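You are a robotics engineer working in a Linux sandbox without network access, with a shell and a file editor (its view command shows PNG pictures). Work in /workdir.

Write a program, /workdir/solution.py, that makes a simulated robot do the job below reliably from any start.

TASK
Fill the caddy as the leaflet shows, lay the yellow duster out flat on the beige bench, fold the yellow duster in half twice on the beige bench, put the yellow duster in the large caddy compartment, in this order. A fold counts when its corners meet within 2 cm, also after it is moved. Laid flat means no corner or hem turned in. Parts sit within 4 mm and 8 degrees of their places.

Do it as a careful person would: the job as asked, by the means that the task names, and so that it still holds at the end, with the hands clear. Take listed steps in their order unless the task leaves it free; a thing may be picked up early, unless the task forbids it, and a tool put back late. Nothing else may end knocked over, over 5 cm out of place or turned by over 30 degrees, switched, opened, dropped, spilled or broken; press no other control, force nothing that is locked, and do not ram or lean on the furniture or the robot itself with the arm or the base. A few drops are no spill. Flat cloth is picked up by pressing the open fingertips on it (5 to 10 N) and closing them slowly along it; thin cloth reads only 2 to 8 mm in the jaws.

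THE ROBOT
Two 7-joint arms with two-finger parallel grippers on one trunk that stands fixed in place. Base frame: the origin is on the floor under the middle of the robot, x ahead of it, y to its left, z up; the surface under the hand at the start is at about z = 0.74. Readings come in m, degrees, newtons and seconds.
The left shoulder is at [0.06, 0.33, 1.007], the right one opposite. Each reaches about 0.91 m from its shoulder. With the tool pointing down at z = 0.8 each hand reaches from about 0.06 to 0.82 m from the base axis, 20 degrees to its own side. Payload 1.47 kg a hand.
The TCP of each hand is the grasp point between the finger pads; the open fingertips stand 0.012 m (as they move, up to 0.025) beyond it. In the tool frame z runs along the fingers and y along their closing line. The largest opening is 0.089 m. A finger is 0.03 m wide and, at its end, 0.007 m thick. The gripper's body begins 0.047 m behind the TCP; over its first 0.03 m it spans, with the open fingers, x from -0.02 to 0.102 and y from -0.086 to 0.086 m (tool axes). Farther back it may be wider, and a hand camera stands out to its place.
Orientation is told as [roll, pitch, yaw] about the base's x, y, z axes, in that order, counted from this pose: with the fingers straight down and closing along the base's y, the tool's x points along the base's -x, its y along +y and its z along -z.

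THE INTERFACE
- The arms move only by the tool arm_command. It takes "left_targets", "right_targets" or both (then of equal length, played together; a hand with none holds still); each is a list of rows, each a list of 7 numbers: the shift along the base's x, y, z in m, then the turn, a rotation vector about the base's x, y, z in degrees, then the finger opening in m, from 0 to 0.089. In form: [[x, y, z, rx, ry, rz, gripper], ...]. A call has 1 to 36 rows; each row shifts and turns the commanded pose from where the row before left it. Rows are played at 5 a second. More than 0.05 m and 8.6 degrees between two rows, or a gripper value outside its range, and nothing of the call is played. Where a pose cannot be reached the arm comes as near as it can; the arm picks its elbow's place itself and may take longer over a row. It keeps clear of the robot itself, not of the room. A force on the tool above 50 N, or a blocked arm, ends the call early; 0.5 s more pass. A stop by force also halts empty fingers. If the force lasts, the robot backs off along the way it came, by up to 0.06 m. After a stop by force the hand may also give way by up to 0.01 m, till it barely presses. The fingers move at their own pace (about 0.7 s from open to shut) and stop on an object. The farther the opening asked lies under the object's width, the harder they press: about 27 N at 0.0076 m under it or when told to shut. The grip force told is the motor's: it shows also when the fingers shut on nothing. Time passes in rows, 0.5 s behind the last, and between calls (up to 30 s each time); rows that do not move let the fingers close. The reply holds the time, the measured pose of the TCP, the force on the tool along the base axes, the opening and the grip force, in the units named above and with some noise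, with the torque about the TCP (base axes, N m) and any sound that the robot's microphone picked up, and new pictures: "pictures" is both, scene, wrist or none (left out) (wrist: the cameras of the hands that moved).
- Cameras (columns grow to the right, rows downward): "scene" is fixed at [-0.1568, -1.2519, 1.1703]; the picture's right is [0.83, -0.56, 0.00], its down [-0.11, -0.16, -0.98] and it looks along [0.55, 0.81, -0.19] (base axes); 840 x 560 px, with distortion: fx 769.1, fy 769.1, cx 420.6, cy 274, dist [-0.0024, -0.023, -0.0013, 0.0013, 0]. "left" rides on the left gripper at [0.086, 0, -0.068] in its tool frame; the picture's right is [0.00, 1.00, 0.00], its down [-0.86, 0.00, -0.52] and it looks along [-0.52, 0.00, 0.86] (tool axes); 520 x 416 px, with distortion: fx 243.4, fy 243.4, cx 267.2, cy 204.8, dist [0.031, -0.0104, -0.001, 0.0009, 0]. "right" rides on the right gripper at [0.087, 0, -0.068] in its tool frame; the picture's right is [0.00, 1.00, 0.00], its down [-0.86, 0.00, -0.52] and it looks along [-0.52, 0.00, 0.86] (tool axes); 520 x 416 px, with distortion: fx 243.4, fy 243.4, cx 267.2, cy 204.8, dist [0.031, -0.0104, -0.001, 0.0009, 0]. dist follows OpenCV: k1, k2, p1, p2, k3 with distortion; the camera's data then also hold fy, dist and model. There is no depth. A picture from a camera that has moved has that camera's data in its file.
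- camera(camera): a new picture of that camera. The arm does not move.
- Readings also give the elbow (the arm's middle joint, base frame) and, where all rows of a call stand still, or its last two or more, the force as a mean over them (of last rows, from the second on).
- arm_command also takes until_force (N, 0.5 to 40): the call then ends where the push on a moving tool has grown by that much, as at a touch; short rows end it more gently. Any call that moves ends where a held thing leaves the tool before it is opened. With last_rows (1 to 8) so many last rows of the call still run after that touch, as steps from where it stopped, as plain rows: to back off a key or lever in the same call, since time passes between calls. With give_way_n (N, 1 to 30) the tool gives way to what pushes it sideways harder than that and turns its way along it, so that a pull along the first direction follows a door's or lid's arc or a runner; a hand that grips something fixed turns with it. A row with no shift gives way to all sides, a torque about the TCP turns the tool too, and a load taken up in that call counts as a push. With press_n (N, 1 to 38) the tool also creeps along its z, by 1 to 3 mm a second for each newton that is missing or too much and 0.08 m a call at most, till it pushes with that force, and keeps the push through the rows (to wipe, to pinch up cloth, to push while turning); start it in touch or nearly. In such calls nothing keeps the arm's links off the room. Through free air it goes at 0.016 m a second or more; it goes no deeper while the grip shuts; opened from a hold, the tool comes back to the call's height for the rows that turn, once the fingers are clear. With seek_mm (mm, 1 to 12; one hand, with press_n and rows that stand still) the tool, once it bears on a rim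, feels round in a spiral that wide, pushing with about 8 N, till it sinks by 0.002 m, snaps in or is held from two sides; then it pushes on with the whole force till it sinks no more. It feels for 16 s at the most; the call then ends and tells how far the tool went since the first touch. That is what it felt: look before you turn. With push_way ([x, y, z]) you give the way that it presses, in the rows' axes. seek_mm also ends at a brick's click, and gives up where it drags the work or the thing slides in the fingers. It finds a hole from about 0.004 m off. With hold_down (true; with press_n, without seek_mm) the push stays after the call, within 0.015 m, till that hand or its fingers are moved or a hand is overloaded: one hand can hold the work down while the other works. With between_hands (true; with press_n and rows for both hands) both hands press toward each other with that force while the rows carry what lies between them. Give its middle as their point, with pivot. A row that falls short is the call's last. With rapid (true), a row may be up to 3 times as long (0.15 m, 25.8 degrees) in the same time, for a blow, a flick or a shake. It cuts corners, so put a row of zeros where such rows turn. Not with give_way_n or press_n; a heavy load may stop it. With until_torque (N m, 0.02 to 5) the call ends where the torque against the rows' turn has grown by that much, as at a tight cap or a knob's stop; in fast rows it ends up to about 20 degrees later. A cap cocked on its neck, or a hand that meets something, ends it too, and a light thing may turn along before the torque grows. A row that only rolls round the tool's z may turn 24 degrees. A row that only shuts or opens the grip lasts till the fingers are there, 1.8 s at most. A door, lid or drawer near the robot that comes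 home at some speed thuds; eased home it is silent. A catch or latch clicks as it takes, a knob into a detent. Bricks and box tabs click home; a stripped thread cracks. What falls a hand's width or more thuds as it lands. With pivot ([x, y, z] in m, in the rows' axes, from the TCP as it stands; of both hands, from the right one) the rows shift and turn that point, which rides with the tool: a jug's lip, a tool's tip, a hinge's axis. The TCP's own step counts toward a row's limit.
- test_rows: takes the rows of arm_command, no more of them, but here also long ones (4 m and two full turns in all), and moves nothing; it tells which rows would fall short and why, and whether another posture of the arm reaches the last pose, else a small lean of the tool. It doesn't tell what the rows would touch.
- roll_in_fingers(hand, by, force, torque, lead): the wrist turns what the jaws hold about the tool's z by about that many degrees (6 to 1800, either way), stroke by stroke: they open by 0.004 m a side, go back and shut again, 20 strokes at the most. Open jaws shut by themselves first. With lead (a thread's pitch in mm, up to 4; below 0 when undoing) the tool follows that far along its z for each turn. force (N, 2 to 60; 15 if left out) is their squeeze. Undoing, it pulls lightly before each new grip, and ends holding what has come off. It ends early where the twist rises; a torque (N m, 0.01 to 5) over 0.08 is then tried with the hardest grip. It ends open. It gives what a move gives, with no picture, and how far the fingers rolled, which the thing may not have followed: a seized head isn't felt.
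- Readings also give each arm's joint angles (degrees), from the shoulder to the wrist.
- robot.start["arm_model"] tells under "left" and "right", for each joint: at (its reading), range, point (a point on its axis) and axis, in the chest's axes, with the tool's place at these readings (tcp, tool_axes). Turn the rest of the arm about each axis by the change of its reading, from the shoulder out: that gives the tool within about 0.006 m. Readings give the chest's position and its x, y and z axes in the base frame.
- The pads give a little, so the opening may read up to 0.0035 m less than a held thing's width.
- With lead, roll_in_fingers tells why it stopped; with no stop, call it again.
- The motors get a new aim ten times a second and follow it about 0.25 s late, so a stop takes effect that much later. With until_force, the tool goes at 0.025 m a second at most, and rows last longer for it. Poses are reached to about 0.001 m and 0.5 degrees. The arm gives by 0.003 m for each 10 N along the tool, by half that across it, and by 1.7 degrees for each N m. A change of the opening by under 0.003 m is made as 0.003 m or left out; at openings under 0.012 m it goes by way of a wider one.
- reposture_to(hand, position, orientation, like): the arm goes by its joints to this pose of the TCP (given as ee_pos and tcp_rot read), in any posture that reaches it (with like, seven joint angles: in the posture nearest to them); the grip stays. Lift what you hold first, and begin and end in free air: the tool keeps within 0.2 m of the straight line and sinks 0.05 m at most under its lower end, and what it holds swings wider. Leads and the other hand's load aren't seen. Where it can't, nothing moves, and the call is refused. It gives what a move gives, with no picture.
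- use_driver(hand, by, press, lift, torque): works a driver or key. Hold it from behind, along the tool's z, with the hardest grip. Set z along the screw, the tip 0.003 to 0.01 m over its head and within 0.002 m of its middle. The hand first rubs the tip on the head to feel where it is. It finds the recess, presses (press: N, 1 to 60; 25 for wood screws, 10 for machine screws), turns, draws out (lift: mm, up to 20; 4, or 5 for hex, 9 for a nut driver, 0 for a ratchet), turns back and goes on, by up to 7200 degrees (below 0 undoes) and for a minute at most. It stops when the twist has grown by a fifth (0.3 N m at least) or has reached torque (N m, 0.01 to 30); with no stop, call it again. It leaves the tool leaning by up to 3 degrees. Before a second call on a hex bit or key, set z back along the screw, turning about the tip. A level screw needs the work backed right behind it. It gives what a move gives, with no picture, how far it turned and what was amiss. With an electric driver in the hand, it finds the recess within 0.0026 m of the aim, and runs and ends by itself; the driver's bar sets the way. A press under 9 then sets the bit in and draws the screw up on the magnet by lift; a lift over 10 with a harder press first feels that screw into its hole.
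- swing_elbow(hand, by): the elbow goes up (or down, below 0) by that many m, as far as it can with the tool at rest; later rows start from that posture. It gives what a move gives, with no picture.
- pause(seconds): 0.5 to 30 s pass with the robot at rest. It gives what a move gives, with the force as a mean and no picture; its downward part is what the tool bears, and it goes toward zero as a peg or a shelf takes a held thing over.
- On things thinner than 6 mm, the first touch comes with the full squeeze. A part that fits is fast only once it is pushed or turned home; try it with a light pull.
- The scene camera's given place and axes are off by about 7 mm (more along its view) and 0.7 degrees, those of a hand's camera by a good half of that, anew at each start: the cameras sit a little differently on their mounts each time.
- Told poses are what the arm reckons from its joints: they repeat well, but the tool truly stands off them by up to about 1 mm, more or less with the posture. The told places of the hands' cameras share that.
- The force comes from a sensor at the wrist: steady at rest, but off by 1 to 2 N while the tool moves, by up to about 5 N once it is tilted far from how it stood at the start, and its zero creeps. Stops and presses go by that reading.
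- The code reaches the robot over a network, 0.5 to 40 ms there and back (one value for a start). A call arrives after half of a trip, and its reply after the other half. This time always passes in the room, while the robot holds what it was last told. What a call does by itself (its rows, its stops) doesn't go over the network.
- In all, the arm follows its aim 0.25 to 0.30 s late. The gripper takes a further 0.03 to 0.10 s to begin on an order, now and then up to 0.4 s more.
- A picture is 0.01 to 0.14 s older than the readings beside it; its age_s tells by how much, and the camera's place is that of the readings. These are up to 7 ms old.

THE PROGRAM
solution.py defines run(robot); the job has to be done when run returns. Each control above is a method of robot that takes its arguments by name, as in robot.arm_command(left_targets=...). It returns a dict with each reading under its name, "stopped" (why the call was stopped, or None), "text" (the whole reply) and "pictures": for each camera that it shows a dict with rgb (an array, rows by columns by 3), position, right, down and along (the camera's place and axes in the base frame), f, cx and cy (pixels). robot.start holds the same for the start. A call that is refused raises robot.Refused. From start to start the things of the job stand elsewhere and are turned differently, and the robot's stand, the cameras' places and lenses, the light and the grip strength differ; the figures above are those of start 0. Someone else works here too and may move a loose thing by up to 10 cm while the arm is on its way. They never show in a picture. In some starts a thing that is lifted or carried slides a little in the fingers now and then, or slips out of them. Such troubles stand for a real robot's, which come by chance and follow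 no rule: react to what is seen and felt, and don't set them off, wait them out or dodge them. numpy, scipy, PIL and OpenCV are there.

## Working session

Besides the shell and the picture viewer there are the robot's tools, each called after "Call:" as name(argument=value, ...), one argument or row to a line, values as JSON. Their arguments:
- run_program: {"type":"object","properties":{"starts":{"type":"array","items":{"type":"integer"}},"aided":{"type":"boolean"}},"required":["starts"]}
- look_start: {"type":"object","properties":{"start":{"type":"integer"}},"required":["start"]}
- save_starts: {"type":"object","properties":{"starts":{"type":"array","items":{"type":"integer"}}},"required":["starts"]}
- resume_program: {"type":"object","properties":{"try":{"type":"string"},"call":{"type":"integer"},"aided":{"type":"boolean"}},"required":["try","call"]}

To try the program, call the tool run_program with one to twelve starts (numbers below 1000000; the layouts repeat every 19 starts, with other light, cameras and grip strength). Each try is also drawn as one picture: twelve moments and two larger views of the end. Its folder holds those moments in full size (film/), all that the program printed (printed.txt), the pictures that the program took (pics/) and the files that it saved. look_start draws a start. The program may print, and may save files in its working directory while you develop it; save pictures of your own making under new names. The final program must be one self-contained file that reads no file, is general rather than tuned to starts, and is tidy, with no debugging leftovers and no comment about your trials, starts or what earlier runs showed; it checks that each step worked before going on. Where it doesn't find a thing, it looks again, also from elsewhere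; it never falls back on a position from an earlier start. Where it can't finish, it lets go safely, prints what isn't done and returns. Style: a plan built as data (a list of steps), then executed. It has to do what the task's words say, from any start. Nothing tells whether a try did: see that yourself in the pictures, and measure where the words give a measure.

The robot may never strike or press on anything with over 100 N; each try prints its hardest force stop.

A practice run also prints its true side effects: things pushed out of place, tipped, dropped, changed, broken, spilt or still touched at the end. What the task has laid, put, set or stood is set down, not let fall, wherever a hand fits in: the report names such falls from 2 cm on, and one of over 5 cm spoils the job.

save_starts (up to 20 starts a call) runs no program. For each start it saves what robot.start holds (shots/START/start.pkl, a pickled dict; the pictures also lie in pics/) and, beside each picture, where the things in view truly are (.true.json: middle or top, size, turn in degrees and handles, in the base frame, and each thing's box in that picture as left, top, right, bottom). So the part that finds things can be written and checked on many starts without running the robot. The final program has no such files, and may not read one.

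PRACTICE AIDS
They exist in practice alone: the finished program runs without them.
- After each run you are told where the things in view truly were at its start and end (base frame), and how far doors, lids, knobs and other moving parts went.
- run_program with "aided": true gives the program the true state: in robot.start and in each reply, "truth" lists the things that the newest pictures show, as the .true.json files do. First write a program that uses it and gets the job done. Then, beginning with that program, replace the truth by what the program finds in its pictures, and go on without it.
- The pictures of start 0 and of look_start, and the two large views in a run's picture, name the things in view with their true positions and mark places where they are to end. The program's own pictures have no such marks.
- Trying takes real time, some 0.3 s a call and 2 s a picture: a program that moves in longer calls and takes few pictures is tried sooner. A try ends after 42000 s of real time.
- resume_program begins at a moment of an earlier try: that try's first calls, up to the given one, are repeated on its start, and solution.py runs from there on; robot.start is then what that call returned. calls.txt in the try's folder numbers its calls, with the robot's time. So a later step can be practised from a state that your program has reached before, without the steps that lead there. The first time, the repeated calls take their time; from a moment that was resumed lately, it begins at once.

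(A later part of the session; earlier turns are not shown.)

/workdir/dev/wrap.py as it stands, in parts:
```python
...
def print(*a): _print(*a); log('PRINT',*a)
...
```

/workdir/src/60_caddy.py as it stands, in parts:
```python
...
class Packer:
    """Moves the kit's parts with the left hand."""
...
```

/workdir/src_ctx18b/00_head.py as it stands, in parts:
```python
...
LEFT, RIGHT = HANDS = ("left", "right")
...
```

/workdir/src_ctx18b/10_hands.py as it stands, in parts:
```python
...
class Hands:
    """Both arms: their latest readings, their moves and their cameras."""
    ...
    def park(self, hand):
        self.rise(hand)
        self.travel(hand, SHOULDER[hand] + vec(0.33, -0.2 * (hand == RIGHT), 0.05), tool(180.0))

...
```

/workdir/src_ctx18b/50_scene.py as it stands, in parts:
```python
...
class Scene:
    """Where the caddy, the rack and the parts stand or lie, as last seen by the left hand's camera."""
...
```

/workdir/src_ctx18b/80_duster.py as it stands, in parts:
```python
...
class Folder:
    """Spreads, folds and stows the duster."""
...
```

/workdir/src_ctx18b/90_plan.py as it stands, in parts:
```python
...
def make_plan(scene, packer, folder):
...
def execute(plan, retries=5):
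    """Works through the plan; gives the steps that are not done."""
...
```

```bash
cd /workdir && cat src/50_scene.py src/70_sheet.py
```

```text
# ---------------------------------------------------------------- keeping track of the kit

class Scene:
    """Where the caddy, the rack and the parts stand or lie, as last seen by the left hand's camera."""

    def __init__(self, hands):
        self.hands = hands
        self.caddy = self.rack = None
        self.where, self.fallen = {}, {}
        self.cloth = np.zeros((0, 3))

    @property
    def edge(self):
        """The x of the bench's near edge."""
        return self.rack.x - RACK_FROM_EDGE

    def edge_gap(self, points):
        """How far the points lie within the bench's near edge and left end."""
        return np.minimum(points[:, 0] - self.edge, self.rack.y + RACK_FROM_END - points[:, 1])

    def bench(self, step):
        """Points on the bench between its near edge and the leaflet."""
        return self.rack.world(grid((0.065, RACK_FROM_END - 0.48), (0.195, 0.48), step, BENCH))

    def in_caddy(self, points):
        return np.all(abs(self.caddy.local(points)[..., :2]) < CADDY_HALF, -1)

    def ground(self, point):
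        """The point on the bench or on the caddy's floor under the given one."""
        return at(point, CADDY_FLOOR if self.in_caddy(point) else BENCH)

    def home(self, part):
        return self.caddy.then(part.home)

    def slot(self, part):
        """The pose of a divider in the rack."""
        return self.rack.then(RACK_PLACES[DIVIDERS.index(part)])

    def forget(self, part):
        self.where.pop(part, None)
        self.fallen.pop(part, None)

    def bodies(self, skip):
        return [pose.world(part.shape.body) for part, pose in {**self.where, **self.fallen}.items() if part is not skip]

    def obstacles(self, skip=None):
        return np.concatenate([self.rack.world(LEAFLET), self.rack.world(RACK_BODY), self.caddy.world(CADDY.body),
                               *self.bodies(skip)])

    def free_spots(self, obstacles):
        """The roomiest places on the bench and in the large compartment that are well within reach."""
        spots, chosen = self.bench(0.01).reshape(-1, 3), []
        room = np.minimum(cKDTree(obstacles[:, :2]).query(spots[:, :2])[0], self.edge_gap(spots) + 0.01)
        reach = np.linalg.norm((spots - SHOULDER[LEFT])[:, :2], axis=1)
        merit = np.minimum(room, 0.09) - 0.2 * np.maximum(abs(reach - 0.45) - 0.1, 0) - 0.02 * reach
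        merit[(room < 0.04) | self.in_caddy(spots) & (self.caddy.local(spots)[:, 1] < 0)] = -1
        while len(chosen) < 6 and merit.max() > -1:
            chosen.append(self.ground(spots[merit.argmax()]))
            merit[np.linalg.norm(spots - chosen[-1], axis=1) < 0.07] = -1
        return chosen

    def note_cloth(self, views):
        """Notes where the duster may be: all of the bench beside the caddy that looks yellow or is not seen."""
        points = self.bench(0.012).reshape(-1, 3)
        yellow, count = level_map(views, lambda view: yellowness(view, points), points)
        points = points[((yellow > 0.45) | (count == 0)) & (self.rack.local(points)[:, 1] < -0.17)]
        self.cloth = np.concatenate([points + UP * height for height in (0.005, 0.02, 0.035)])

    def uncovered(self, views, spot=None, skip=None):
        """The views without the loose parts that stand nearer to the camera than the spot."""
        return [view.without([pose.world(part.shape.body) for part, pose in {**self.where, **self.fallen}.items()
                              if part in LOOSE and part is not skip and
                              (spot is None or norm((pose.centre - view.eye)[:2]) < norm((spot - view.eye)[:2]))])
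                for view in views]

    def find_caddy(self, views):
        """Finds the caddy where it was, or else by its colour; what stands in it goes along."""
        views = self.uncovered(views)
        pose, support = fit_outline(CADDY, views, self.caddy, 5) if self.caddy else (None, 0)
        rough = support < 0.9 and search(CADDY, views, (0.6, 0.35), (0.3, 0.45))
        if rough:
            fits = [fit_outline(CADDY, views, rough.then(Pose(0, y, 0)), 14) for y in np.linspace(-0.08, 0.08, 9)]
            pose, support = max((pose, support), *fits, key=lambda fit: fit[1] + 0.05 * (fit[0] is pose))
        log('caddy',len(views),round(support,2))  #DEV
        if support < (0.7 if self.caddy else 0.4):
            return False
        self.where.update({part: pose.then(self.caddy.sees(its_pose))
                           for part, its_pose in self.where.items() if self.in_caddy(its_pose.centre)})
        self.caddy = pose
        return True

    def measure_caddy(self, views):
        """Finds the caddy, and refines its pose by its foot too: the rim hardly shows against an outer wall."""
        if self.find_caddy(views):
            self.caddy, _ = fit_outline(CADDY_AND_FOOT, self.uncovered(views), self.caddy, 3)

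    def calibrate(self, views):
        """Learns how the camera sits on the hand: from the caddy's rim, then from its foot as well."""
        for shape, reach in ((CADDY, 14), (CADDY_AND_FOOT, 3)):
            self.caddy, _ = fit_outline(shape, views, self.caddy, reach, slack=(0.004, 0.4))
            log('calib',len(views),round(_,2))  #DEV

    def find_rack(self, views):
        self.rack = search_rack(views, (self.caddy.x - 0.16, self.caddy.y), (0.2, 0.3))
        if self.rack:
            self.hands.walls = vec(self.edge + BENCH_DEPTH, self.rack.y + RACK_FROM_END + 0.015)
            self.where.update((part, self.slot(part)) for part in DIVIDERS)
        return self.rack is not None

    def confirm(self, part, views, guesses, reach):
        """Notes the part's refined pose if it is seen standing at about one of the guesses."""
        fits = [fit_outline(part.shape, self.uncovered(views, pose.centre, part), pose, reach) for pose in guesses]
        pose, support = max(fits, key=lambda fit: fit[1])
        log('follow',part.name,len(views),round(support,2),pose,terr(part,pose))  #DEV
        if support > part.shape.least_support:
            self.where[part] = pose
        return support > part.shape.least_support

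    def follow(self, part, views, reach=5):
        """Refines the part's pose if it is seen standing at about its last known place."""
        return self.confirm(part, views, [self.where[part]], reach)

    def find(self, part, views):
        """Searches the bench for a loose part that stands."""
        if part is not PAD and PAD in self.where:
            views = [view.without([self.where[PAD].world(SPONGE.body)]) for view in views]
        pose = search(part.shape, views, (self.rack.x + 0.03, self.rack.y - 0.12), (0.2, 0.42))
        if pose is None:
            return False
        pose.lift = self.ground(pose.centre)[2] - BENCH
        pose, support = fit_outline(part.shape, views, pose, 5)
        if support > 0.4:
            self.where[part] = white_side_back(views, pose) if part is PAD else pose
        return support > 0.4

    def locate(self, part, views, region):
        """How the part lies in the region, whichever way up; or None."""
        others = [self.rack.world(LEAFLET), self.caddy.world(CADDY_LABEL), *self.bodies(part)]
        views = [view.without(others) for view in views]
        return Locator(part.shape, views, self.caddy, self.bench(0.015).reshape(-1, 3)).find(region)

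    def study(self, part, near, views=()):
        """Looks closely at a part near a point, and notes how it stands or lies; tells whether it is there."""
        self.forget(part)
        shape, views = part.shape, [*self.close_ups(near, (180, 100, 260, 30, 330)), *views]
        self.find_caddy(views)
        lie = self.locate(part, views, grid(near, (0.08, 0.08), 0.004, BENCH))
        if lie is None:
            return False
        log('STUDY',part.name,tlie(part,lie))  #DEV
        heights = (self.ground(lie.middle)[2], RACK_TOP, *[CADDY_FLOOR] * (part in DIVIDERS))
        guesses = [replace(standing(shape, lie), lift=height - shape.foot) for height in heights]
        if stance_of(shape, lie, 7 if shape.round else 20)[0] == 0 and self.confirm(part, views, guesses, 8):
            return True
        stance, axes = stance_of(shape, lie, 7)
        rests = [resting(shape, axes, at(lie.middle, height)) for height in heights if stance is not None]
        self.fallen[part] = next((rest for rest in rests if abs(rest.middle[2] - lie.middle[2]) < 0.006), lie)
        return True

    def close_ups(self, target, wrists):
        """Pictures of the target from several sides, each given by its angle to the arm's outward direction."""
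        out = self.hands.arm[LEFT].outward(target)
        views = [self.hands.look_at(LEFT, target, out + wrist, 35, 0.3) for wrist in wrists]
        return [view for view in views if view]

    def look_around(self):
        """Yields pictures of the caddy and the rack from all sides that the arm can get to."""
        for x, y, z, wrist, pitch in ((-0.05, -0.22, 1.1, 80, 10), (-0.22, -0.15, 1.15, 60, 10),
                                      (0.03, 0, 1.05, 170, 10), (-0.18, 0, 1.2, 170, 31),
                                      (-0.05, 0.12, 1.08, 250, 10), (-0.22, 0.15, 1.15, 300, 10)):
            eye = at(self.caddy.centre + vec(x, y, 0), z)
            eye[1] = min(eye[1], self.hands.walls[1] - 0.05)
            axes = tool(self.hands.arm[LEFT].outward(eye) + wrist, pitch)
            if self.hands.posture(LEFT, eye - axes @ CAMERA_IN_TOOL, axes) is not None:
                yield self.hands.look_from(LEFT, eye - axes @ CAMERA_IN_TOOL, axes)

    def look_for_caddy(self):
        """Looks down from places high over the bench until the caddy is found; gives the last picture."""
        views = []
        for x, y in ((0.46, 0.33), (0.5, 0.1), (0.56, 0.3)):
            views.append(self.hands.look_from(LEFT, vec(x, y, 1.15), tool(180, CAMERA_TILT)))
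            if self.find_caddy(views):
                return views[-1]
        raise Trouble("the caddy was not found")

    def survey(self):
        """Finds the caddy, the rack and the parts."""
        overview = self.look_for_caddy()
        self.hands.balance(LEFT, overview, self.caddy.world(grid((-0.02, -0.22), (0.12, 0.05), 0.005, BENCH)))
        views = [self.hands.look(LEFT)]
        for view in self.look_around():
            views.append(view)
            if len(views) >= 3 and not self.rack:
                self.calibrate(views)
                self.find_rack(views)
        self.calibrate(views)
        views = [view.blank() for view in views]
        if not self.find_rack(views):
            raise Trouble("the rack with the dividers was not found")
        log('MOUNT',self.hands.mount[LEFT].tolist(),self.caddy,self.rack)  #DEV
        self.note_cloth(views)
        for part in [part for part in LOOSE if not self.find(part, views)]:
            self.hunt(part)

    def hunt(self, wanted):
        """Looks for a part from all sides, then farther off; other loose parts that have moved are found too."""
        self.hands.rise_and_open(LEFT)
        views = list(self.look_around())
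        if not self.find_caddy(views):
            views.append(self.look_for_caddy())
        self.note_cloth(views)
        moved = [part for part in LOOSE if part in self.where and not self.follow(part, views)]
        for part in moved:
            self.forget(part)
        slotted = wanted in DIVIDERS and self.confirm(wanted, views, [self.slot(wanted), self.home(wanted)], 4)
        for part in moved if slotted else [wanted, *moved]:
            for x, y in ((0, 0), (0, -0.42), (-0.04, 0.15)):
                if y:
                    views += self.close_ups(self.rack.world((x, y, BENCH)), (180, 90, 300))
                lie = self.locate(part, views, self.bench(0.006))
                if lie and self.study(part, lie.middle, views):
                    break
            else:
                raise Trouble(f"the {part.name} was not found")

    def read_label(self, part):
        """Walks round a bottle until an edge of its label shows well; gives the pictures taken."""
        views, out = [], self.hands.arm[LEFT].outward(self.where[part].centre)
        for wrist in (180, 90, 270, 30, 330, 135, 225):
            view = self.hands.look_at(LEFT, at(self.where[part].centre, BENCH + 0.07), out + wrist, 40, 0.3)
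            if view and self.follow(part, [view], 8):
                views.append(view)
                self.follow(part, views)
                pose = self.where[part]
                pose.yaw, strength = label_yaw(part.shape, self.uncovered(views, pose.centre, part), pose)
                if strength > 0.5 and len(views) > 1:
                    break
        if len(views) < 2:
            raise Lost(f"the {part.name} is not where it was")
        return views


# ---------------------------------------------------------------- seeing the duster

SIDE = 0.3
STRIDE = 0.002
FAR_LEFT, NEAR_LEFT, NEAR_RIGHT, FAR_RIGHT = DIAGONALS = [heading(angle) for angle in range(45, 360, 90)]


def yellowness(view, bare):
    """For each pixel, from 0 on the bench to 1 on the duster; `bare` are points that mostly lie on bare bench."""
    warm, blue = view.smooth[..., :2].mean(2), view.smooth[..., 2]
    pixels = view.project(bare)
    tints = view.sample(blue / (warm + 1), pixels)[view.shows(pixels) & (view.sample(warm, pixels) > 50)]
    tints = tints[(tints > 0.55) & (tints < 1.0)]
    expected = warm * (np.median(tints) if len(tints) else 0.75)
    return np.clip((expected - blue) / (expected + 10) / 0.6, 0, 1)


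def line_through(points):
    """The middle of the points, their line's direction from first to last, and how far they stray from it."""
    middle = points.mean(0)
    _, spreads, axes = np.linalg.svd(points - middle, full_matrices=False)
    return middle, axes[0] * np.sign(axes[0] @ (points[-1] - points[0])), spreads[1] / math.sqrt(len(points))


def crossing(first, second):
    (start, along, _), (other, other_along, _) = first, second
    return start + along * (left_of(other_along) @ (other - start)) / (left_of(other_along) @ along)


@dataclass
class Pinch:
    """Where a hand's fingertips are, and the tool's yaw: the pleat between them runs along it."""
    point: np.ndarray
    yaw: float

    def moved(self, offset):
        return Pinch(self.point + offset, self.yaw)


class Sheet:
    """The duster's outline, anticlockwise, with how far from flat on the bench each point of it is."""

    def __init__(self, views, centre, z=BENCH + 0.001):
        self.views, self.points = views, grid(centre, (0.32, 0.36), 0.001, z)
        self.shares = [self.yellow_in(view) for view in views]
        least, most = (np.nan_to_num(pick.reduce(self.shares)) for pick in (np.fmin, np.fmax))
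        labels, _ = ndimage.label(ndimage.binary_opening(least > 0.5, iterations=2))
        sizes = np.bincount(labels.ravel(), minlength=2)[1:]
        self.area = sizes.max() * 1e-6
        if self.area < 0.004:
            return
        self.inside = ndimage.binary_fill_holes(ndimage.binary_dilation(labels == 1 + sizes.argmax(), iterations=4)
                                                & (least > 0.5))
        self.area, self.centre = self.inside.sum() * 1e-6, self.points[self.inside].mean(0)
        self.trace()
        around = self.outline + 0.004 * self.outward
        self.whole = (np.any([view.shows(view.project(around)) for view in views], 0).all()
                      and np.isfinite(self.beside(least, [0.004])).all())
        self.raised = np.clip(self.beside(most - least, np.arange(-0.002, 0.02, 0.001)), 0, 1).sum(1) * 0.001
        self.square_up()

    def yellow_in(self, view):
        """How yellow the view shows each point of the map; not a number where it is hidden or dark."""
        pixels = view.project(self.points)
        shown = view.shows(pixels) & (view.sample(view.light, pixels) > 25)
        return np.where(shown, view.sample(yellowness(view, self.points[::10, ::10]), pixels), np.nan)

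    def still_in(self, view, margin):
        """Whether the view shows the duster where it was, within so many millimetres."""
        return (self.yellow_in(view)[ndimage.binary_erosion(self.inside, iterations=margin)] < 0.3).sum() < 300

    def ruffled(self, way=AHEAD, reach=1.0):
        """The area of thin shadows, as a turned-in hem or corner throws, within reach of the corner that way."""
        inner, depths = ndimage.binary_erosion(self.inside, iterations=9), []
        nearest = tuple(ndimage.distance_transform_edt(~ndimage.binary_erosion(self.inside, iterations=5),
                                                       return_distances=False, return_indices=True))
        for view in self.views:
            pixels = view.project(self.points + UP * 0.005)
            light = ndimage.gaussian_filter(np.log(view.sample(view.light, pixels) + 1)[nearest], 1.5)
            depths.append(np.where(view.shows(pixels), ndimage.black_tophat(light, 17), 0))
        shadows = self.points[inner & (np.median(depths, 0) > 0.05)]
        return (np.linalg.norm(shadows - self.corner(way), axis=1) < reach).sum() * 1e-6

    def curled(self, way, views=None):
        """How high the corner that way stands, by how far its tip shifts from view to view."""
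        seen = zip(views, map(self.yellow_in, views)) if views else zip(self.views, self.shares)
        corner, out = self.corner(way), level(self.corner(way) - self.centre)
        near = np.linalg.norm(self.points - corner - 0.008 * out, axis=2) < 0.024
        sights = [((corner - view.eye) @ out / (view.eye - corner)[2], (self.points[near & (share > 0.5)] @ out).max())
                  for view, share in seen if share[near].max(initial=0) > 0.5]
        slants, tips = np.reshape(sights, (-1, 2)).T
        return np.polyfit(slants, tips, 1)[0] if len(slants) and np.ptp(slants) > 0.2 else 0.0

    def blunt(self, way):
        """How far the outline stays short of the corner that way."""
        return np.linalg.norm(self.outline - self.corner(way), axis=1).min()

    def corner(self, way):
        return self.corners[np.argmax(self.corners @ way)]

    def innermost(self):
        """Points on the duster, those first that lie farthest from its outline."""
        depths = ndimage.distance_transform_edt(self.inside)[::15, ::15]
        return self.points[::15, ::15][depths > 15][np.argsort(-depths[depths > 15])]

    def trace(self):
        contours, _ = cv2.findContours(self.inside.astype(np.uint8), cv2.RETR_EXTERNAL, cv2.CHAIN_APPROX_NONE)
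        cells = max(contours, key=len)[:, 0]
        ring = ndimage.gaussian_filter1d(self.points[cells[:, 1], cells[:, 0]], 1.5, axis=0, mode="wrap")
        ring = np.concatenate([ring, ring[:1]])
        run = np.concatenate([[0], np.cumsum(np.linalg.norm(np.diff(ring, axis=0), axis=1))])
        self.outline = np.column_stack([np.interp(np.arange(0, run[-1], STRIDE), run, axis) for axis in ring.T])
        along = np.roll(self.outline, -3, 0) - np.roll(self.outline, 3, 0)
        self.outward = np.cross(along, UP) / np.maximum(np.linalg.norm(along, axis=1, keepdims=True), 1e-9)

    def beside(self, image, offsets):
        """A map's values at those distances outside each point of the outline."""
        spots = self.outline[:, None] + self.outward[:, None] * np.asarray(offsets)[:, None]
        cells = (spots - self.points[0, 0])[..., :2] / 0.001
        return ndimage.map_coordinates(image, np.moveaxis(cells, -1, 0), order=1, cval=np.nan)

    def stretch(self, start, end):
        """The indices of the outline from one to the other."""
        return np.arange(start, start + (end - start) % len(self.outline) + 1) % len(self.outline)

    def spots(self):
        """Places on the outline, each with how much it looks like a true corner."""
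        ring, arm = self.outline, round(0.024 / STRIDE)
        back, ahead = (np.roll(ring, side * arm, 0) - ring for side in (1, -1))
        angles = np.degrees(np.arctan2(np.cross(ahead, back)[:, 2], (ahead * back).sum(1))) % 360
        sharp = (angles == ndimage.minimum_filter1d(angles, 2 * arm, mode="wrap")) & (angles < 135)
        spots = [(k, 0.0) for k in range(0, len(ring), arm) if 150 < angles[k] < 200]
        for k in np.flatnonzero(sharp):
            sides = self.stretch(k - 18, k - 3), self.stretch(k + 3, k + 18)
            before, after = (line_through(ring[side]) for side in sides)
            angle = math.degrees(math.acos(np.clip(-before[1] @ after[1], -1, 1)))
            blunt = norm(crossing(before, after) - ring[k]) if 30 < angle < 150 else 0.0
            raised = float(np.nanmean(self.raised[self.stretch(k - 15, k + 15)]))
            spots.append((int(k), 1 / (1 + ((angle - 90) / 18) ** 2 + (blunt / 0.006) ** 2 + (raised / 0.005) ** 2
                                       + ((before[2] + after[2]) / 0.0015) ** 2)))
        return spots

    def hem_pinch(self, index, way, inward):
        """The pinch so far inside the outline, with its yaw along the outline: anticlockwise for a way of 1."""
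        behind, here, ahead = self.outline.take([index - 6 * way, index, index + 6 * way], 0, mode="wrap")
        return Pinch(at(here + inward * way * left_of(level(ahead - behind)), BENCH), bearing(ahead - behind))

    def pairs(self, inward):
        """Pairs of pinches, those first that are likeliest to lie on one near hem; corners are left free to hang."""
        options = []
        for (start, merit), (end, other_merit) in permutations(self.spots(), 2):
            between, (first, second) = self.stretch(start, end), self.outline[[start, end]]
            apart = norm(second - first)
            if apart < 0.315 and len(between) * STRIDE < 0.33:
                score = merit + other_merit + 0.3 * np.mean(self.raised[between] < 0.004) + apart - first[0] - second[0]
                score += 0.7 * (apart > 0.285 and min(merit, other_merit) > 0.1)
                for inset in (25, 17, 9):
                    pair = (self.hem_pinch(start + inset * (merit > 0), 1, inward),
                            self.hem_pinch(end - inset * (other_merit > 0), -1, inward))
                    if norm(pair[0].point - pair[1].point) > 0.135:
                        options.append((score + 0.004 * inset, pair))
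        return [pair for _, pair in sorted(options, key=lambda option: -option[0])]

    def square_up(self):
        """Fits four straight sides: their corners and lengths, and how far the outline strays from them."""
        rough = cv2.boxPoints(cv2.minAreaRect(np.float32(self.outline[:, :2] * 1000))) / 1000
        ends = sorted(int(np.argmin(np.linalg.norm(self.outline[:, :2] - corner, axis=1))) for corner in rough)
        sides = [self.outline[self.stretch(start, end)] for start, end in zip(ends, np.roll(ends, -1))]
        self.corners, self.stray = self.outline[ends], 1.0
        if min(map(len, sides)) >= 20:
            lines = [line_through(side[3:-3]) for side in sides]
            self.corners = np.array([crossing(lines[k - 1], lines[k]) for k in range(4)])
            strays = [np.abs((side - middle) @ left_of(along)).max() for side, (middle, along, _) in zip(sides, lines)]
            self.stray = max(*strays, *np.linalg.norm(self.corners - self.outline[ends], axis=1) / 2)
        self.sides = np.linalg.norm(np.roll(self.corners, -1, 0) - self.corners, axis=1)

    def measures(self, length, width, stray):
        """Whether the outline is a clean rectangle with sides within those bounds."""
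        pairs = sorted(self.sides.reshape(2, 2).T, key=sum)
        return self.stray < stray and all(low < min(pair) and max(pair) < min(high, min(pair) + 0.02)
                                          for (low, high), pair in zip((width, length), pairs))

    def side_facing(self, way):
        """The pose of the middle of the side that faces that way, with x across the duster, and the span across."""
        middles = (self.corners + np.roll(self.corners, -1, 0)) / 2
        spans = np.roll(middles, 2, 0) - middles
        k = np.argmin([level(span) @ way for span in spans])
        return Pose(*middles[k, :2], bearing(spans[k])), norm(spans[k])
```

```bash
cd /workdir && ls dev | head -40 && cat dev/wrap.py | head -80 && cat dev/e.py && sed -n 1,140p src/30_things.py
```

```text
arm.py
c.py
d.py
e.py
explore_base.py
f.py
g.py
h.py
k.py
m.py
p.py
r.py
s.py
t.py
w.py
wrap.py
x0.py

import pickle as _pk, time as _tm, sys as _sys, traceback as _tb
np.set_printoptions(precision=4,suppress=True,linewidth=200)
_log=open('log.txt','w')
def log(*a): _log.write(' '.join(str(x) for x in a)+'\n'); _log.flush()
_print=print
def print(*a): _print(*a); log('PRINT',*a)
TRUTH={}
Pose.__repr__=lambda p:f"({p.x*1000:.1f},{p.y*1000:.1f},{wrap(p.yaw):.2f}"+(f",z{p.lift*1000:.0f})" if abs(p.lift)>1e-4 else ")")
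def tpose(n): t=TRUTH.get(n); return Pose(*t['centre'][:2],t['yaw']+90) if t else Pose(0,0,0)
def terr(part,pose):
    """true pose seen from the given one"""
    ns={'long divider':['long divider'],'sponge':['pink sponge'],'cream cleaner':['cream cleaner bottle'],'glass spray':['glass spray bottle']}.get(part.name,['short divider0','short divider1'])
    return min((replace(pose,lift=0).sees(tpose(n)) for n in ns),key=lambda p:norm(p.centre))
def tnames(part): return {'long divider':['long divider'],'sponge':['pink sponge'],'cream cleaner':['cream cleaner bottle'],'glass spray':['glass spray bottle']}.get(part.name,['short divider0','short divider1'])
def tslide(part,held):
    ts=[TRUTH[n] for n in tnames(part) if n in TRUTH]
    if not ts: return ''
    t=max(ts,key=lambda t:t['centre'][2]); d=held.sees(Pose(*t['centre'][:2],t['yaw']+90))
    return f"{replace(d,lift=0)} dz{(t['centre'][2]+t['size'][2]/2-held.lift-part.shape.top)*1000:.0f} tilt{t.get('tilt')}"
class _Rec:
    def __init__(s,r): s._r=r; s.start={"arm_model":ARM,**r.start}; s.Refused=r.Refused; s.n=0; s.last={}; s.t0=_tm.time(); s.clock=0; s.note(r.start)
    def note(s,r):
        k=0
        for t in r.get('truth') or []:
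            n=t['name']
            if n=='short divider': n+=str(k); k+=1
            TRUTH[n]=t
    def __getattr__(s,name):
        f=getattr(s._r,name)
        def call(**kw):
            r=f(**kw); s.n+=1; s.note(r); s.clock=r.get('clock',s.clock)
            fr=_sys._getframe(1); names=[]
            while fr and len(names)<3:
                n=fr.f_code.co_name
                if n not in ('play','move','go','look','shift','<module>','<lambda>','run','_run','<listcomp>','<genexpr>') and fr.f_code.co_filename==call.__code__.co_filename: names.append(n)
                fr=fr.f_back
            tag='<'.join(names)
            if name=='camera':
                p=r['pictures'][kw['camera']]
                _pk.dump({'tag':tag,'cam':kw['camera'],'truth':r.get('truth'),'reading':{k:v for k,v in getattr(s,'last',{}).items() if k not in('pictures','text')},'pic':dict(p)},open(f'v_{s.n:04d}.pkl','wb'))
                log(f'  #{s.n} camera {kw["camera"]} {tag}')
            elif name=='test_rows': log(f'  #{s.n} test {tag}',[str(v)[:110] for k,v in r.items() if 'short' in k])
            else:
                s.last=r
                hs=[h for h in HANDS if h+'_targets' in kw or kw.get('hand')==h] or HANDS
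                ex=[l[:150] for l in r['text'].split('\n') if not l.startswith(('clock','left_','right_','chest')) and 'joints allow' not in l]
                log(f'  #{s.n} {s.clock:.0f}s/{_tm.time()-s.t0:.0f} {tag}',*[f"{h[0]}:{np.array(r[h+'_ee_pos'])} {np.array(r[h+'_tcp_rot'])} F{np.array(r[h+'_wrist_force'])} T{np.array(r[h+'_torque'])} w{r[h+'_grip_width']} j{np.round(r[h+'_joint angles']).astype(int).tolist()}".replace('  ',' ') for h in hs],*ex)
            return r
        return call
_run=run
def run(robot):
    try: _run(_Rec(robot))
    except Exception as e: log(_tb.format_exc()); print("CRASH",repr(e))
def tcloth():
    t=TRUTH.get('yellow duster')
    if not t: return ''
    C=np.array(t['own_corners']); g=[round(norm(C[i]-C[j])*1000) for i,j in ((0,1),(1,2),(2,3),(3,0),(0,2),(1,3))]
    return f"open {t['lies_open']} top {t['top_z']} gaps {g} at {np.round(C.mean(0)[:2],3)} z {[int(z*1000-741) for z in C[:,2]]}"
def tnear(p):
    t=TRUTH.get('yellow duster')
    if not t: return ''
    d=np.linalg.norm((np.array(t['own_corners'])-p)[:,:2],axis=1); return f"c{d.argmin()}:{d.min()*1000:.0f}"
Pinch.__repr__=lambda p:f"({p.point[0]:.3f},{p.point[1]:.3f},{wrap(p.yaw):.0f})"
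def peek(H,tag,cam='scene'):
    H.robot.camera(camera=cam); t=TRUTH.get('yellow duster')
    if t: C=np.array(t['own_corners']); log('PEEK',tag,tcloth().split(' at ')[0],np.round((C-vec(*C.mean(0)[:2],0.741))*1000).astype(int).tolist())
def tin(H,part,grip,tag):
    H.look(LEFT); ts=[TRUTH[n] for n in tnames(part) if n in TRUTH]
    if not ts: return
    mid=part.shape.middle; c=grip.holding(mid,H.place(LEFT),H.axes(LEFT))
    t=min(ts,key=lambda t:norm(c-t['centre'])); d=(np.array(t['centre'])-c)@H.axes(LEFT)*1000
    yaw=wrap(t['yaw']+90-bearing((H.axes(LEFT)@grip.axes.T)[:,0]))
    log('INHAND',part.name,tag,np.round(d,1),'yaw',round(yaw),'tilt',t.get('tilt'),'w',H.width(LEFT),H.squeeze(LEFT),'BIG' if norm(d)>3.5 or t.get('tilt',0)>2 else '')
def tlie(part,lie):
    ts=[TRUTH[n] for n in tnames(part) if n in TRUTH]
    if not ts: return ''
    t=min(ts,key=lambda t:norm(lie.middle-t['centre']))
    return f"at {np.round(lie.middle,3)} err {np.round((lie.middle-t['centre'])*1000,1)} tilt {math.degrees(math.acos(np.clip(lie.axes[2,2],-1,1))):.0f}/{t['tilt']}"
def tcurl():
def run(robot):
    H=Hands(robot); S=Scene(H); F=Folder(H,S)
    H.park(RIGHT)
    S.survey(); log('MOUNT',H.mount[LEFT].tolist())
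    S.where={p:q for p,q in S.where.items() if q.y>S.caddy.y-0.2}
    log('SPOT',F.work_spot())
    print(execute(make_plan(S,Packer(H,S),F)[7:],1))

# ---------------------------------------------------------------- rigid things

TEAL, PINK, BLUE = vec(-1, 0.8, 0.2), vec(0.5, -1, 0.5), vec(-0.2, -0.8, 1)
BRIGHT = vec(0.5, 0.0, 0.5)
DIVIDER_TOP, RACK_TOP = CADDY_FLOOR + 0.044, BENCH + 0.014


@dataclass(eq=False)
class Shape:
    """How a thing looks and what room it takes, in its own frame: x to its back, z as on the bench."""
    colour: np.ndarray
    outline: np.ndarray
    loops: np.ndarray
    white: Callable = None
    round: bool = False

    def __post_init__(self):
        self.body = self.loops.reshape(-1, 3)
        self.foot, self.top = self.body[:, 2].min(), self.body[:, 2].max()
        self.middle = UP * (self.foot + self.top) / 2
        self.least_support = 0.3 if self.round else 0.65

    def skin(self):
        """The middles of small patches all over the surface, and their outward normals as long as their areas."""
        foot, top = ([loop * (scale, scale, 1) for scale in (0.0, 0.4, 0.7)] for loop in self.loops[[0, -1]])
        loops = np.array([*foot, *self.loops, *top[::-1]])
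        ahead = np.roll(loops, -1, 1)
        middles = (loops[:-1] + loops[1:] + ahead[:-1] + ahead[1:]) / 4
        return middles.reshape(-1, 3), np.cross(ahead[:-1] - loops[1:], ahead[1:] - loops[:-1]).reshape(-1, 3) / 2


def walls(half_x, half_y, foot, top, step=0.008):
    """Loops of points round an upright box, from its foot to its top."""
    corners = np.array([(1, 1), (-1, 1), (-1, -1), (1, -1), (1, 1)]) * (half_x, half_y)
    loop = np.concatenate([np.linspace(start, end, math.ceil(norm(end - start) / step), endpoint=False)
                           for start, end in zip(corners, corners[1:])])
    return np.array([[at(point, z) for point in loop] for z in np.linspace(foot, top, int((top - foot) / step) + 2)])


def divider(length):
    return Shape(BRIGHT, box((-0.0015, 0.0015), (-length / 2, length / 2), [DIVIDER_TOP]),
                 walls(0.0015, length / 2, CADDY_FLOOR, DIVIDER_TOP), lambda x, z: z > 0)


def bottle(colour, outline, white, *profile):
    heights = np.linspace(0, profile[-1][1], 20)
    radii = np.interp(heights, *np.transpose(profile)[::-1])
    return Shape(colour, outline, rings(*zip(radii, heights), count=16).reshape(20, 16, 3), white, round=True)


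CADDY = Shape(TEAL, box(*np.outer(CADDY_HALF, (-1, 1)), [CADDY_RIM]), walls(*CADDY_HALF, BENCH, CADDY_RIM, 0.012))
CADDY_AND_FOOT = replace(CADDY, outline=box(*np.outer(CADDY_HALF, (-1, 1)), (BENCH, CADDY_RIM)))
LONG_DIVIDER, SHORT_DIVIDER = divider(0.199), divider(0.097)
SPONGE = Shape(PINK, box((-0.015, 0.008), (-0.042, 0.042), [BENCH + 0.06]), walls(0.015, 0.042, BENCH, BENCH + 0.06),
               lambda x, z: x > 0.008)
CREAM = bottle(PINK, rings((0.0133, 0.116), (0.0133, 0.1345)), lambda x, z: z < BENCH + 0.113,
               (0.025, 0.083), (0.014, 0.113), (0.014, 0.134), (0.004, 0.142))
SPRAY = bottle(BLUE, rings((0.023, 0.002), (0.023, 0.1), (0.013, 0.117)), lambda x, z: z > BENCH + 0.115,
               (0.023, 0.098), (0.0135, 0.115), (0.0135, 0.134), (0.008, 0.136), (0.008, 0.152))
RIBS = np.concatenate([box((-0.039, -0.029, 0.029, 0.039), (-0.145, -0.056, -0.05), BENCH + vec(0.012, 0.024)),
                       box((-0.095, 0.095), (-0.051, -0.041), BENCH + vec(0.012, 0.024, 0.035, 0.046))])
CADDY_LABEL = box([-CADDY_HALF[0]], (-0.005, 0.106), BENCH + vec(0.011, 0.038))
RACK_PLACES = (Pose(-0.0175, 0, 0), Pose(0.0175, -0.066, 0), Pose(0.0175, 0.066, 0))
RACK_BODY = grid((0, 0), (0.035, 0.125), 0.005, RACK_TOP)[::2, ::2].reshape(-1, 3)
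RACK_FROM_EDGE, RACK_FROM_END = 0.1315, 0.265
LEAFLET = np.array([(0.27 + 0.7 * height, y, BENCH + height)
                    for height in np.arange(0, 0.27, 0.015) for y in np.arange(-0.24, 0.241, 0.015)])


def level_map(views, image_of, points):
    """The mean over the views of an image's values at the points, and how many views show each point."""
    total, count = np.zeros(points.shape[:-1]), np.zeros(points.shape[:-1])
    for view in views:
        pixels = view.project(points)
        shown = view.shows(pixels)
        total += shown * view.sample(image_of(view), pixels)
        count += shown
    return total / np.maximum(count, 1), count


def best_match(evidence, points, inside, reach, halo, yaws):
    """The pose at which a pattern covers most evidence and its halo least, with a score of up to 1."""
    step = points[1, 0, 0] - points[0, 0, 0]
    spots, best = grid((0, 0), (reach + halo,) * 2, step, 0.0), (-1.0, None)
    for yaw in yaws:
        local = Pose(0, 0, yaw).local(spots)
        pattern = inside(local[..., 0], local[..., 1])
        around = ~pattern & (ndimage.distance_transform_edt(~pattern) * step <= halo)
        kernel = pattern / pattern.sum() - 0.7 * around / around.sum()
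        score = cv2.filter2D(evidence.astype(np.float32), -1, kernel, borderType=cv2.BORDER_CONSTANT)
        index = np.unravel_index(np.argmax(score), score.shape)
        best = max(best, (float(score[index]), Pose(*points[index][:2], yaw)), key=lambda match: match[0])
    return best


def search(shape, views, centre, half):
    """The rough pose of a coloured thing: where the views agree on its colour at the height of its widest part."""
    z, step, inside, reach, yaws = {
        CADDY: (CADDY_RIM, 0.004, lambda x, y: (abs(x) < CADDY_HALF[0]) & (abs(y) < CADDY_HALF[1]), 0.19,
                range(-40, 41, 2)),
        SPONGE: (SPONGE.top, 0.002, lambda x, y: (abs(x + 0.0035) < 0.0115) & (abs(y) < 0.042), 0.046,
                 range(-90, 90, 5)),
        CREAM: (BENCH + 0.13, 0.002, lambda x, y: np.hypot(x, y) < 0.014, 0.016, [0]),
        SPRAY: (BENCH + 0.098, 0.002, lambda x, y: np.hypot(x, y) < 0.023, 0.025, [0]),
    }[shape]
    points = grid(centre, half, step, z)
    mean, count = level_map(views, lambda view: view.share(shape.colour), points)
    evidence = (1.5 * mean ** 2 - 0.5) * np.minimum(count / min(len(views), 2), 1)
    score, pose = best_match(evidence, points, inside, reach, 0.012, yaws)
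    return pose if score > 0.25 else None


def search_rack(views, centre, half):
    """The rough pose of the rack, by the bright top edges of its three dividers."""
    points = grid(centre, half, 0.0015, DIVIDER_TOP)
    mean, _ = level_map(views, lambda view: np.log(view.smooth @ BRIGHT + 10), points)
    ridge = np.clip(mean - np.maximum(np.roll(mean, 3, 0), np.roll(mean, -3, 0)), 0, 0.3) / 0.3

    def inside(x, y):
        return np.any([(abs(x - place.x) < 0.0015) & (abs(y - place.y) < length / 2)
                       for place, length in zip(RACK_PLACES, (0.199, 0.097, 0.097))], 0)

    score, pose = best_match(ridge, points, inside, 0.12, 0.005, np.arange(-6, 6.1, 1.0))
    return pose if score > 0.12 else None


def find_edges(view, shape, pose, reach):
    """Along the shape's outline: its points, the nearest edges of its colour, their normals, and the points tried."""
    seen = pose.world(shape.outline) - view.eye
    hull = shape.outline[cv2.convexHull(np.float32(seen[:, :2] / -seen[:, 2:]), returnPoints=False)[:, 0]]
    points, along = [], []
    for start, end in zip(hull, np.roll(hull, -1, 0)):
        count = max(round(norm(end - start) / 0.003), 1)
        points += [start + (end - start) * (k + 0.5) / count for k in range(count)]
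        along += [(end - start) / norm(end - start)] * count
    points = np.array(points)
    pixels = view.project(pose.world(points))
    tangents = view.project(pose.world(points + np.array(along) * 0.001)) - pixels
    tangents /= np.linalg.norm(tangents, axis=1, keepdims=True) + 1e-9
```

```bash
cd /workdir && sed -n 140,215p src/30_things.py && cat > dev/n.py <<'EOF'
def run(robot):
    H=Hands(robot); S=Scene(H); F=Folder(H,S)
    H.park(RIGHT)
    print(execute(make_plan(S,Packer(H,S),F)[:8],1))
EOF
tools/b.sh dev/n.py; for s in 581 583 584 586 589; do echo == $s; cat runs/105_start$s/printed.txt 2>/dev/null | head; done; ls runs | tail -15
```

```text
    tangents /= np.linalg.norm(tangents, axis=1, keepdims=True) + 1e-9
    normals = tangents[:, ::-1] * (-1, 1)
    offsets = np.arange(-reach - 2.5, reach + 2.6, 0.5)
    strips = (pixels[:, None, None] + normals[:, None, None] * offsets[:, None, None]
              + tangents[:, None, None] * np.arange(-1.0, 1.1)[:, None])
    tried = view.shows(strips).all((1, 2))
    colours = view.sample(view.rgb, strips).mean(2)
    drop = -ndimage.gaussian_filter1d(colours @ shape.colour, 1.5, axis=1, order=1)[:, 5:-5]
    index, height = peak(drop)
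    found = tried & (height > 0.017 * (colours.mean((1, 2)) + 20)) & (index > 0.5) & (index < drop.shape[1] - 1.5)
    edges = pixels + normals * (offsets[5] + index / 2)[:, None]
    return points[found], edges[found], normals[found], int(tried.sum())


def fit_outline(shape, views, pose, reach=8, slack=None):
    """Refines a pose on the edges in the views and tells which share of the outline bears it out.

    With `slack` (m, degrees) the views' camera mount is refined too, by about that much."""
    start = views[0].mount.copy()
    spread = np.repeat(slack, 3) if slack else np.ones(0)
    state = np.concatenate([[pose.x, pose.y, pose.yaw, 0.0], np.zeros(len(spread))])
    guess, unit = state.copy(), np.concatenate([[0.001, 0.001, 0.5, 0.2], spread])
    doubt = np.concatenate([[0.02, 0.02, 0.01 if shape.round else 10.0, 0.3], spread])

    def misses(values):
        mount, tried = start + values[4:] if slack else start, Pose(*values[:3], pose.lift)
        return np.concatenate([((view.project(tried.world(points), mount) - edges) * normals).sum(1) + values[3]
                               for view, (points, edges, normals, _) in zip(views, found)])

    def cost(values):
        return np.concatenate([misses(values) * weights, (values - guess) / doubt])

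    for its_reach in (reach, (reach + 2) / 2, 2, 2):
        found = [find_edges(view, shape, Pose(*state[:3], pose.lift), its_reach) for view in views]
        if sum(len(points) for points, *_ in found) < 8:
            return pose, 0.0
        for width in (its_reach, its_reach / 2, its_reach / 4):
            weights = 1 / np.sqrt(1 + (misses(state) / width) ** 2)
            state = least_squares(cost, state, x_scale=unit, max_nfev=6).x
        if slack:
            views[0].mount[:] = start + state[4:]
    support = (np.abs(misses(state)) < 1.2).sum() / sum(tried for *_, tried in found)
    return Pose(*state[:3], pose.lift), float(support)


def white_side_back(views, pose):
    """The sponge's pose, turned half round if its white layer lies on the other side of the pink."""
    turned = pose.then(Pose(-0.007, 0, 180))
    strip = box((0.0105, 0.0125), np.linspace(-0.035, 0.035, 15), [SPONGE.top])
    return max(pose, turned, key=lambda one: level_map(views, lambda view: view.rgb.min(2), one.world(strip))[0].mean())


def label_yaw(shape, views, pose):
    """The bottle's yaw by the side edges of its label, which is at the front, and how well they show."""
    half, colour = (60, -BLUE + vec(0.5, -0.5, 0)) if shape is SPRAY else (53, PINK)
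    steps = np.arange(1.0, 25.0, 1.5)
    angles = np.outer((-1, 1), (half,))[:, None] + np.outer((1, -1), steps)[:, None] * vec(1, -1)[:, None]
    out = -np.stack([np.cos(np.radians(angles)), np.sin(np.radians(angles)), 0 * angles], -1)
    radius = 0.023 if shape is SPRAY else (abs(out / (0.023, 0.025, 1)) ** 3.2).sum(-1, keepdims=True) ** (-1 / 3.2)
    surface = (out * radius)[..., None, :] + UP * (BENCH + np.linspace(0.052, 0.074, 6))[:, None]
    yaws = np.arange(-180.0, 180.0)
    turns = turn(np.outer(yaws, UP))
    points, normals = (np.einsum("yij,...j->y...i", turns, own) for own in (surface, out))
    points += pose.centre
    scores, weights = np.zeros(360), np.zeros(360)
    for view in views:
        pixels, sight = view.project(points), view.eye - points[..., 0, :]
        distance = np.linalg.norm(sight, axis=-1)
        facing = (sight * normals).sum(-1) / distance
        weight = np.clip(facing - 0.15, 0, 0.4) * view.shows(pixels).all(-1) * np.minimum(0.3 / distance, 1)
        weight = weight.min(2) * np.exp(-steps / 10)
        tint = view.sample(view.smooth @ colour / (view.light + 12), pixels).mean(-1)
        scores += ((tint[:, :, 0] - tint[:, :, 1]) * weight).sum((1, 2))
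        weights += weight.sum((1, 2))
    best = int(np.argmax(scores))
    return yaws[best], scores[best]
== 581
Looking again: the near short divider is not in the hand.
Looking again: the cream cleaner is not in the hand.
Looking again: the cream cleaner is not in the hand.
Looking again: the glass spray does not stand where it was put.
The job is done.
== 583
Looking again: the cream cleaner does not stand where it was put.
Looking again: the glass spray does not stand where it was put.
The job is done.
== 584
Looking again: the glass spray does not stand where it was put.
The job is done.
== 586
Looking again: the glass spray does not stand where it was put.
The job is done.
== 589
Looking again: the cream cleaner does not stand where it was put.
The job is done.
104_start563
105_start580
105_start581
105_start582
105_start583
105_start584
105_start585
105_start586
105_start587
105_start588
105_start589
106_start582
107_start582
108_start582
109_start582
```

Call:
run_program(
  starts=[583,584,586,589],
  aided=true,
)

```text
start 583: the program ran to its end; ended at 377 s after 289 calls; force stops 0; side effects: none; picture: runs/110_start583/film.png
truly, at the start (base frame, m): caddy middle [0.57, 0.46, 0.765], turned -90.0 degrees; long divider middle [0.394, 0.46, 0.765], turned -90.0 degrees; short divider middle [0.429, 0.526, 0.765], turned -90.0 degrees; short divider middle [0.429, 0.394, 0.765], turned -90.0 degrees; glass spray bottle middle [0.332, 0.345, 0.816], turned 164.0 degrees; cream cleaner bottle middle [0.338, 0.617, 0.811], turned -140.0 degrees; pink sponge middle [0.333, 0.425, 0.77], turned 161.0 degrees; yellow duster middle [0.463, 0.045, 0.755], its own corners [[0.538, 0.106, 0.746], [0.581, 0.006, 0.741], [0.338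, 0.015, 0.741], [0.434, 0.155, 0.741]], 39% lying open; beige bench top [0.58, -0.23, 0.74], turned -90.0 degrees; large caddy compartment top [0.57, 0.514, 0.743], turned -90.0 degrees
truly, at the end (base frame, m): caddy middle [0.572, 0.46, 0.765], turned -90.0 degrees; long divider middle [0.573, 0.414, 0.766], turned -180.0 degrees; short divider middle [0.539, 0.359, 0.766], turned -90.0 degrees; short divider middle [0.607, 0.36, 0.766], turned -90.0 degrees; glass spray bottle middle [0.641, 0.36, 0.82], turned -88.0 degrees; cream cleaner bottle middle [0.572, 0.361, 0.815], turned -91.0 degrees; pink sponge middle [0.506, 0.358, 0.774], turned -90.0 degrees; yellow duster middle [0.463, 0.045, 0.755], its own corners [[0.538, 0.106, 0.746], [0.581, 0.006, 0.741], [0.338, 0.015, 0.741], [0.434, 0.155, 0.741]], 39% lying open; beige bench top [0.58, -0.23, 0.74], turned -90.0 degrees; large caddy compartment top [0.572, 0.514, 0.743], turned -90.0 degrees; leaflet middle [0.79, 0.448, 0.873], turned -90.0 degrees
[]

start 584: the program ran to its end; ended at 449 s after 339 calls; force stops 0; side effects: none; picture: runs/110_start584/film.png
truly, at the start (base frame, m): caddy middle [0.52, 0.46, 0.765], turned -90.0 degrees; long divider middle [0.344, 0.46, 0.765], turned -90.0 degrees; short divider middle [0.379, 0.526, 0.765], turned -90.0 degrees; short divider middle [0.379, 0.394, 0.765], turned -90.0 degrees; glass spray bottle middle [0.273, 0.223, 0.816], turned -165.0 degrees; cream cleaner bottle middle [0.338, 0.665, 0.811], turned -159.0 degrees; pink sponge middle [0.282, 0.423, 0.77], turned 104.0 degrees; yellow duster middle [0.482, 0.012, 0.755], its own corners [[0.55, 0.06, 0.743], [0.588, -0.022, 0.741], [0.362, -0.095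, 0.744], [0.442, 0.159, 0.741]], 44% lying open; beige bench top [0.53, -0.23, 0.74], turned -90.0 degrees; large caddy compartment top [0.52, 0.514, 0.743], turned -90.0 degrees; leaflet middle [0.734, 0.46, 0.873], turned -90.0 degrees
truly, at the end (base frame, m): caddy middle [0.52, 0.46, 0.765], turned -90.0 degrees; long divider middle [0.52, 0.414, 0.766], turned -180.0 degrees; short divider middle [0.486, 0.359, 0.766], turned -90.0 degrees; short divider middle [0.555, 0.36, 0.766], turned -90.0 degrees; glass spray bottle middle [0.589, 0.36, 0.82], turned -89.0 degrees; cream cleaner bottle middle [0.52, 0.36, 0.815], turned -90.0 degrees; pink sponge middle [0.453, 0.361, 0.774], turned -90.0 degrees; yellow duster middle [0.482, 0.012, 0.755], its own corners [[0.55, 0.06, 0.743], [0.588, -0.022, 0.741], [0.362, -0.095, 0.744], [0.442, 0.159, 0.741]], 44% lying open; beige bench top [0.53, -0.23, 0.74], turned -90.0 degrees; large caddy compartment top [0.52, 0.514, 0.743], turned -90.0 degrees; leaflet middle [0.734, 0.46, 0.873], turned -90.0 degrees
[]

start 586: the program ran to its end; ended at 333 s after 210 calls; force stops 0; side effects: none; picture: runs/110_start586/film.png
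truly, at the start (base frame, m): caddy middle [0.52, 0.51, 0.765], turned -90.0 degrees; long divider middle [0.344, 0.51, 0.765], turned -90.0 degrees; short divider middle [0.379, 0.576, 0.765], turned -90.0 degrees; short divider middle [0.379, 0.444, 0.765], turned -90.0 degrees; glass spray bottle middle [0.271, 0.252, 0.816], turned 86.0 degrees; cream cleaner bottle middle [0.278, 0.668, 0.811], turned -139.0 degrees; pink sponge middle [0.374, 0.703, 0.77], turned 97.0 degrees; yellow duster middle [0.469, 0.072, 0.756], its own corners [[0.544, 0.152, 0.741], [0.591, 0.053, 0.741], [0.354, 0.055, 0.743], [0.44, 0.182, 0.741]], 38% lying open; beige bench top [0.53, -0.18, 0.74], turned -90.0 degrees; large caddy compartment top [0.52, 0.564, 0.743], turned -90.0 degrees
truly, at the end (base frame, m): caddy middle [0.521, 0.519, 0.765], turned -91.0 degrees; long divider middle [0.52, 0.473, 0.766], turned 179.0 degrees; short divider middle [0.403, 0.565, 0.758], turned -90.0 degrees; short divider middle [0.553, 0.416, 0.766], turned -91.0 degrees; glass spray bottle middle [0.271, 0.252, 0.816], turned 86.0 degrees; cream cleaner bottle middle [0.278, 0.668, 0.811], turned -139.0 degrees; pink sponge middle [0.374, 0.703, 0.77], turned 97.0 degrees; yellow duster middle [0.469, 0.072, 0.756], its own corners [[0.544, 0.152, 0.741], [0.591, 0.053, 0.741], [0.354, 0.055, 0.743], [0.44, 0.182, 0.741]], 38% lying open; large caddy compartment top [0.523, 0.573, 0.743], turned -91.0 degrees; folded blue t-shirt middle [0.38, -0.86, 0.771], turned -89.0 degrees; folded blue t-shirt middle [0.39, -0.856, 0.75], turned -91.0 degrees
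Looking again: the near short divider is not in the hand.
Could not put the near short divider in its place: the near short divider lies where it cannot be taken.
['put the near short divider in its place', 'put the sponge in its place', 'put the cream cleaner in its place', 'put the glass spray in its place', 'check the filled caddy']

start 589: the program ran to its end; ended at 322 s after 196 calls; force stops 0; side effects: kit long on the floor; picture: runs/110_start589/film.png
truly, at the start (base frame, m): caddy middle [0.663, 0.256, 0.765], turned -90.0 degrees; long divider middle [0.494, 0.26, 0.765], turned -90.0 degrees; short divider middle [0.529, 0.326, 0.765], turned -90.0 degrees; short divider middle [0.529, 0.194, 0.765], turned -90.0 degrees; glass spray bottle middle [0.418, 0.305, 0.816], turned 104.0 degrees; cream cleaner bottle middle [0.545, 0.462, 0.811], turned -123.0 degrees; pink sponge middle [0.414, 0.115, 0.77], turned 27.0 degrees; yellow duster middle [0.604, -0.171, 0.756], its own corners [[0.657, -0.09, 0.742], [0.719, -0.166, 0.741], [0.494, -0.203, 0.741], [0.604, -0.07, 0.745]], 33% lying open; beige bench top [0.68, -0.43, 0.74], turned -90.0 degrees; large caddy compartment top [0.663, 0.31, 0.743], turned -90.0 degrees
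truly, at the end (base frame, m): caddy middle [0.664, 0.253, 0.765], turned -90.0 degrees; short divider middle [0.529, 0.326, 0.765], turned -90.0 degrees; short divider middle [0.529, 0.194, 0.765], turned -90.0 degrees; glass spray bottle middle [0.418, 0.305, 0.816], turned 104.0 degrees; cream cleaner bottle middle [0.545, 0.462, 0.811], turned -123.0 degrees; pink sponge middle [0.414, 0.115, 0.77], turned 27.0 degrees; yellow duster middle [0.604, -0.171, 0.756], its own corners [[0.657, -0.09, 0.742], [0.719, -0.166, 0.741], [0.494, -0.203, 0.741], [0.604, -0.07, 0.745]], 33% lying open; beige bench top [0.68, -0.43, 0.74], turned -90.0 degrees; large caddy compartment top [0.664, 0.307, 0.743], turned -90.0 degrees; leaflet middle [0.885, 0.236, 0.873], turned -89.0 degrees
Looking again: the long divider is not in the hand.
Could not put the long divider in its place: the long divider lies where it cannot be taken.
['put the long divider in its place', 'put the far short divider in its place', 'put the near short divider in its place', 'put the sponge in its place', 'put the cream cleaner in its place', 'put the glass spray in its place', 'check the filled caddy']
```

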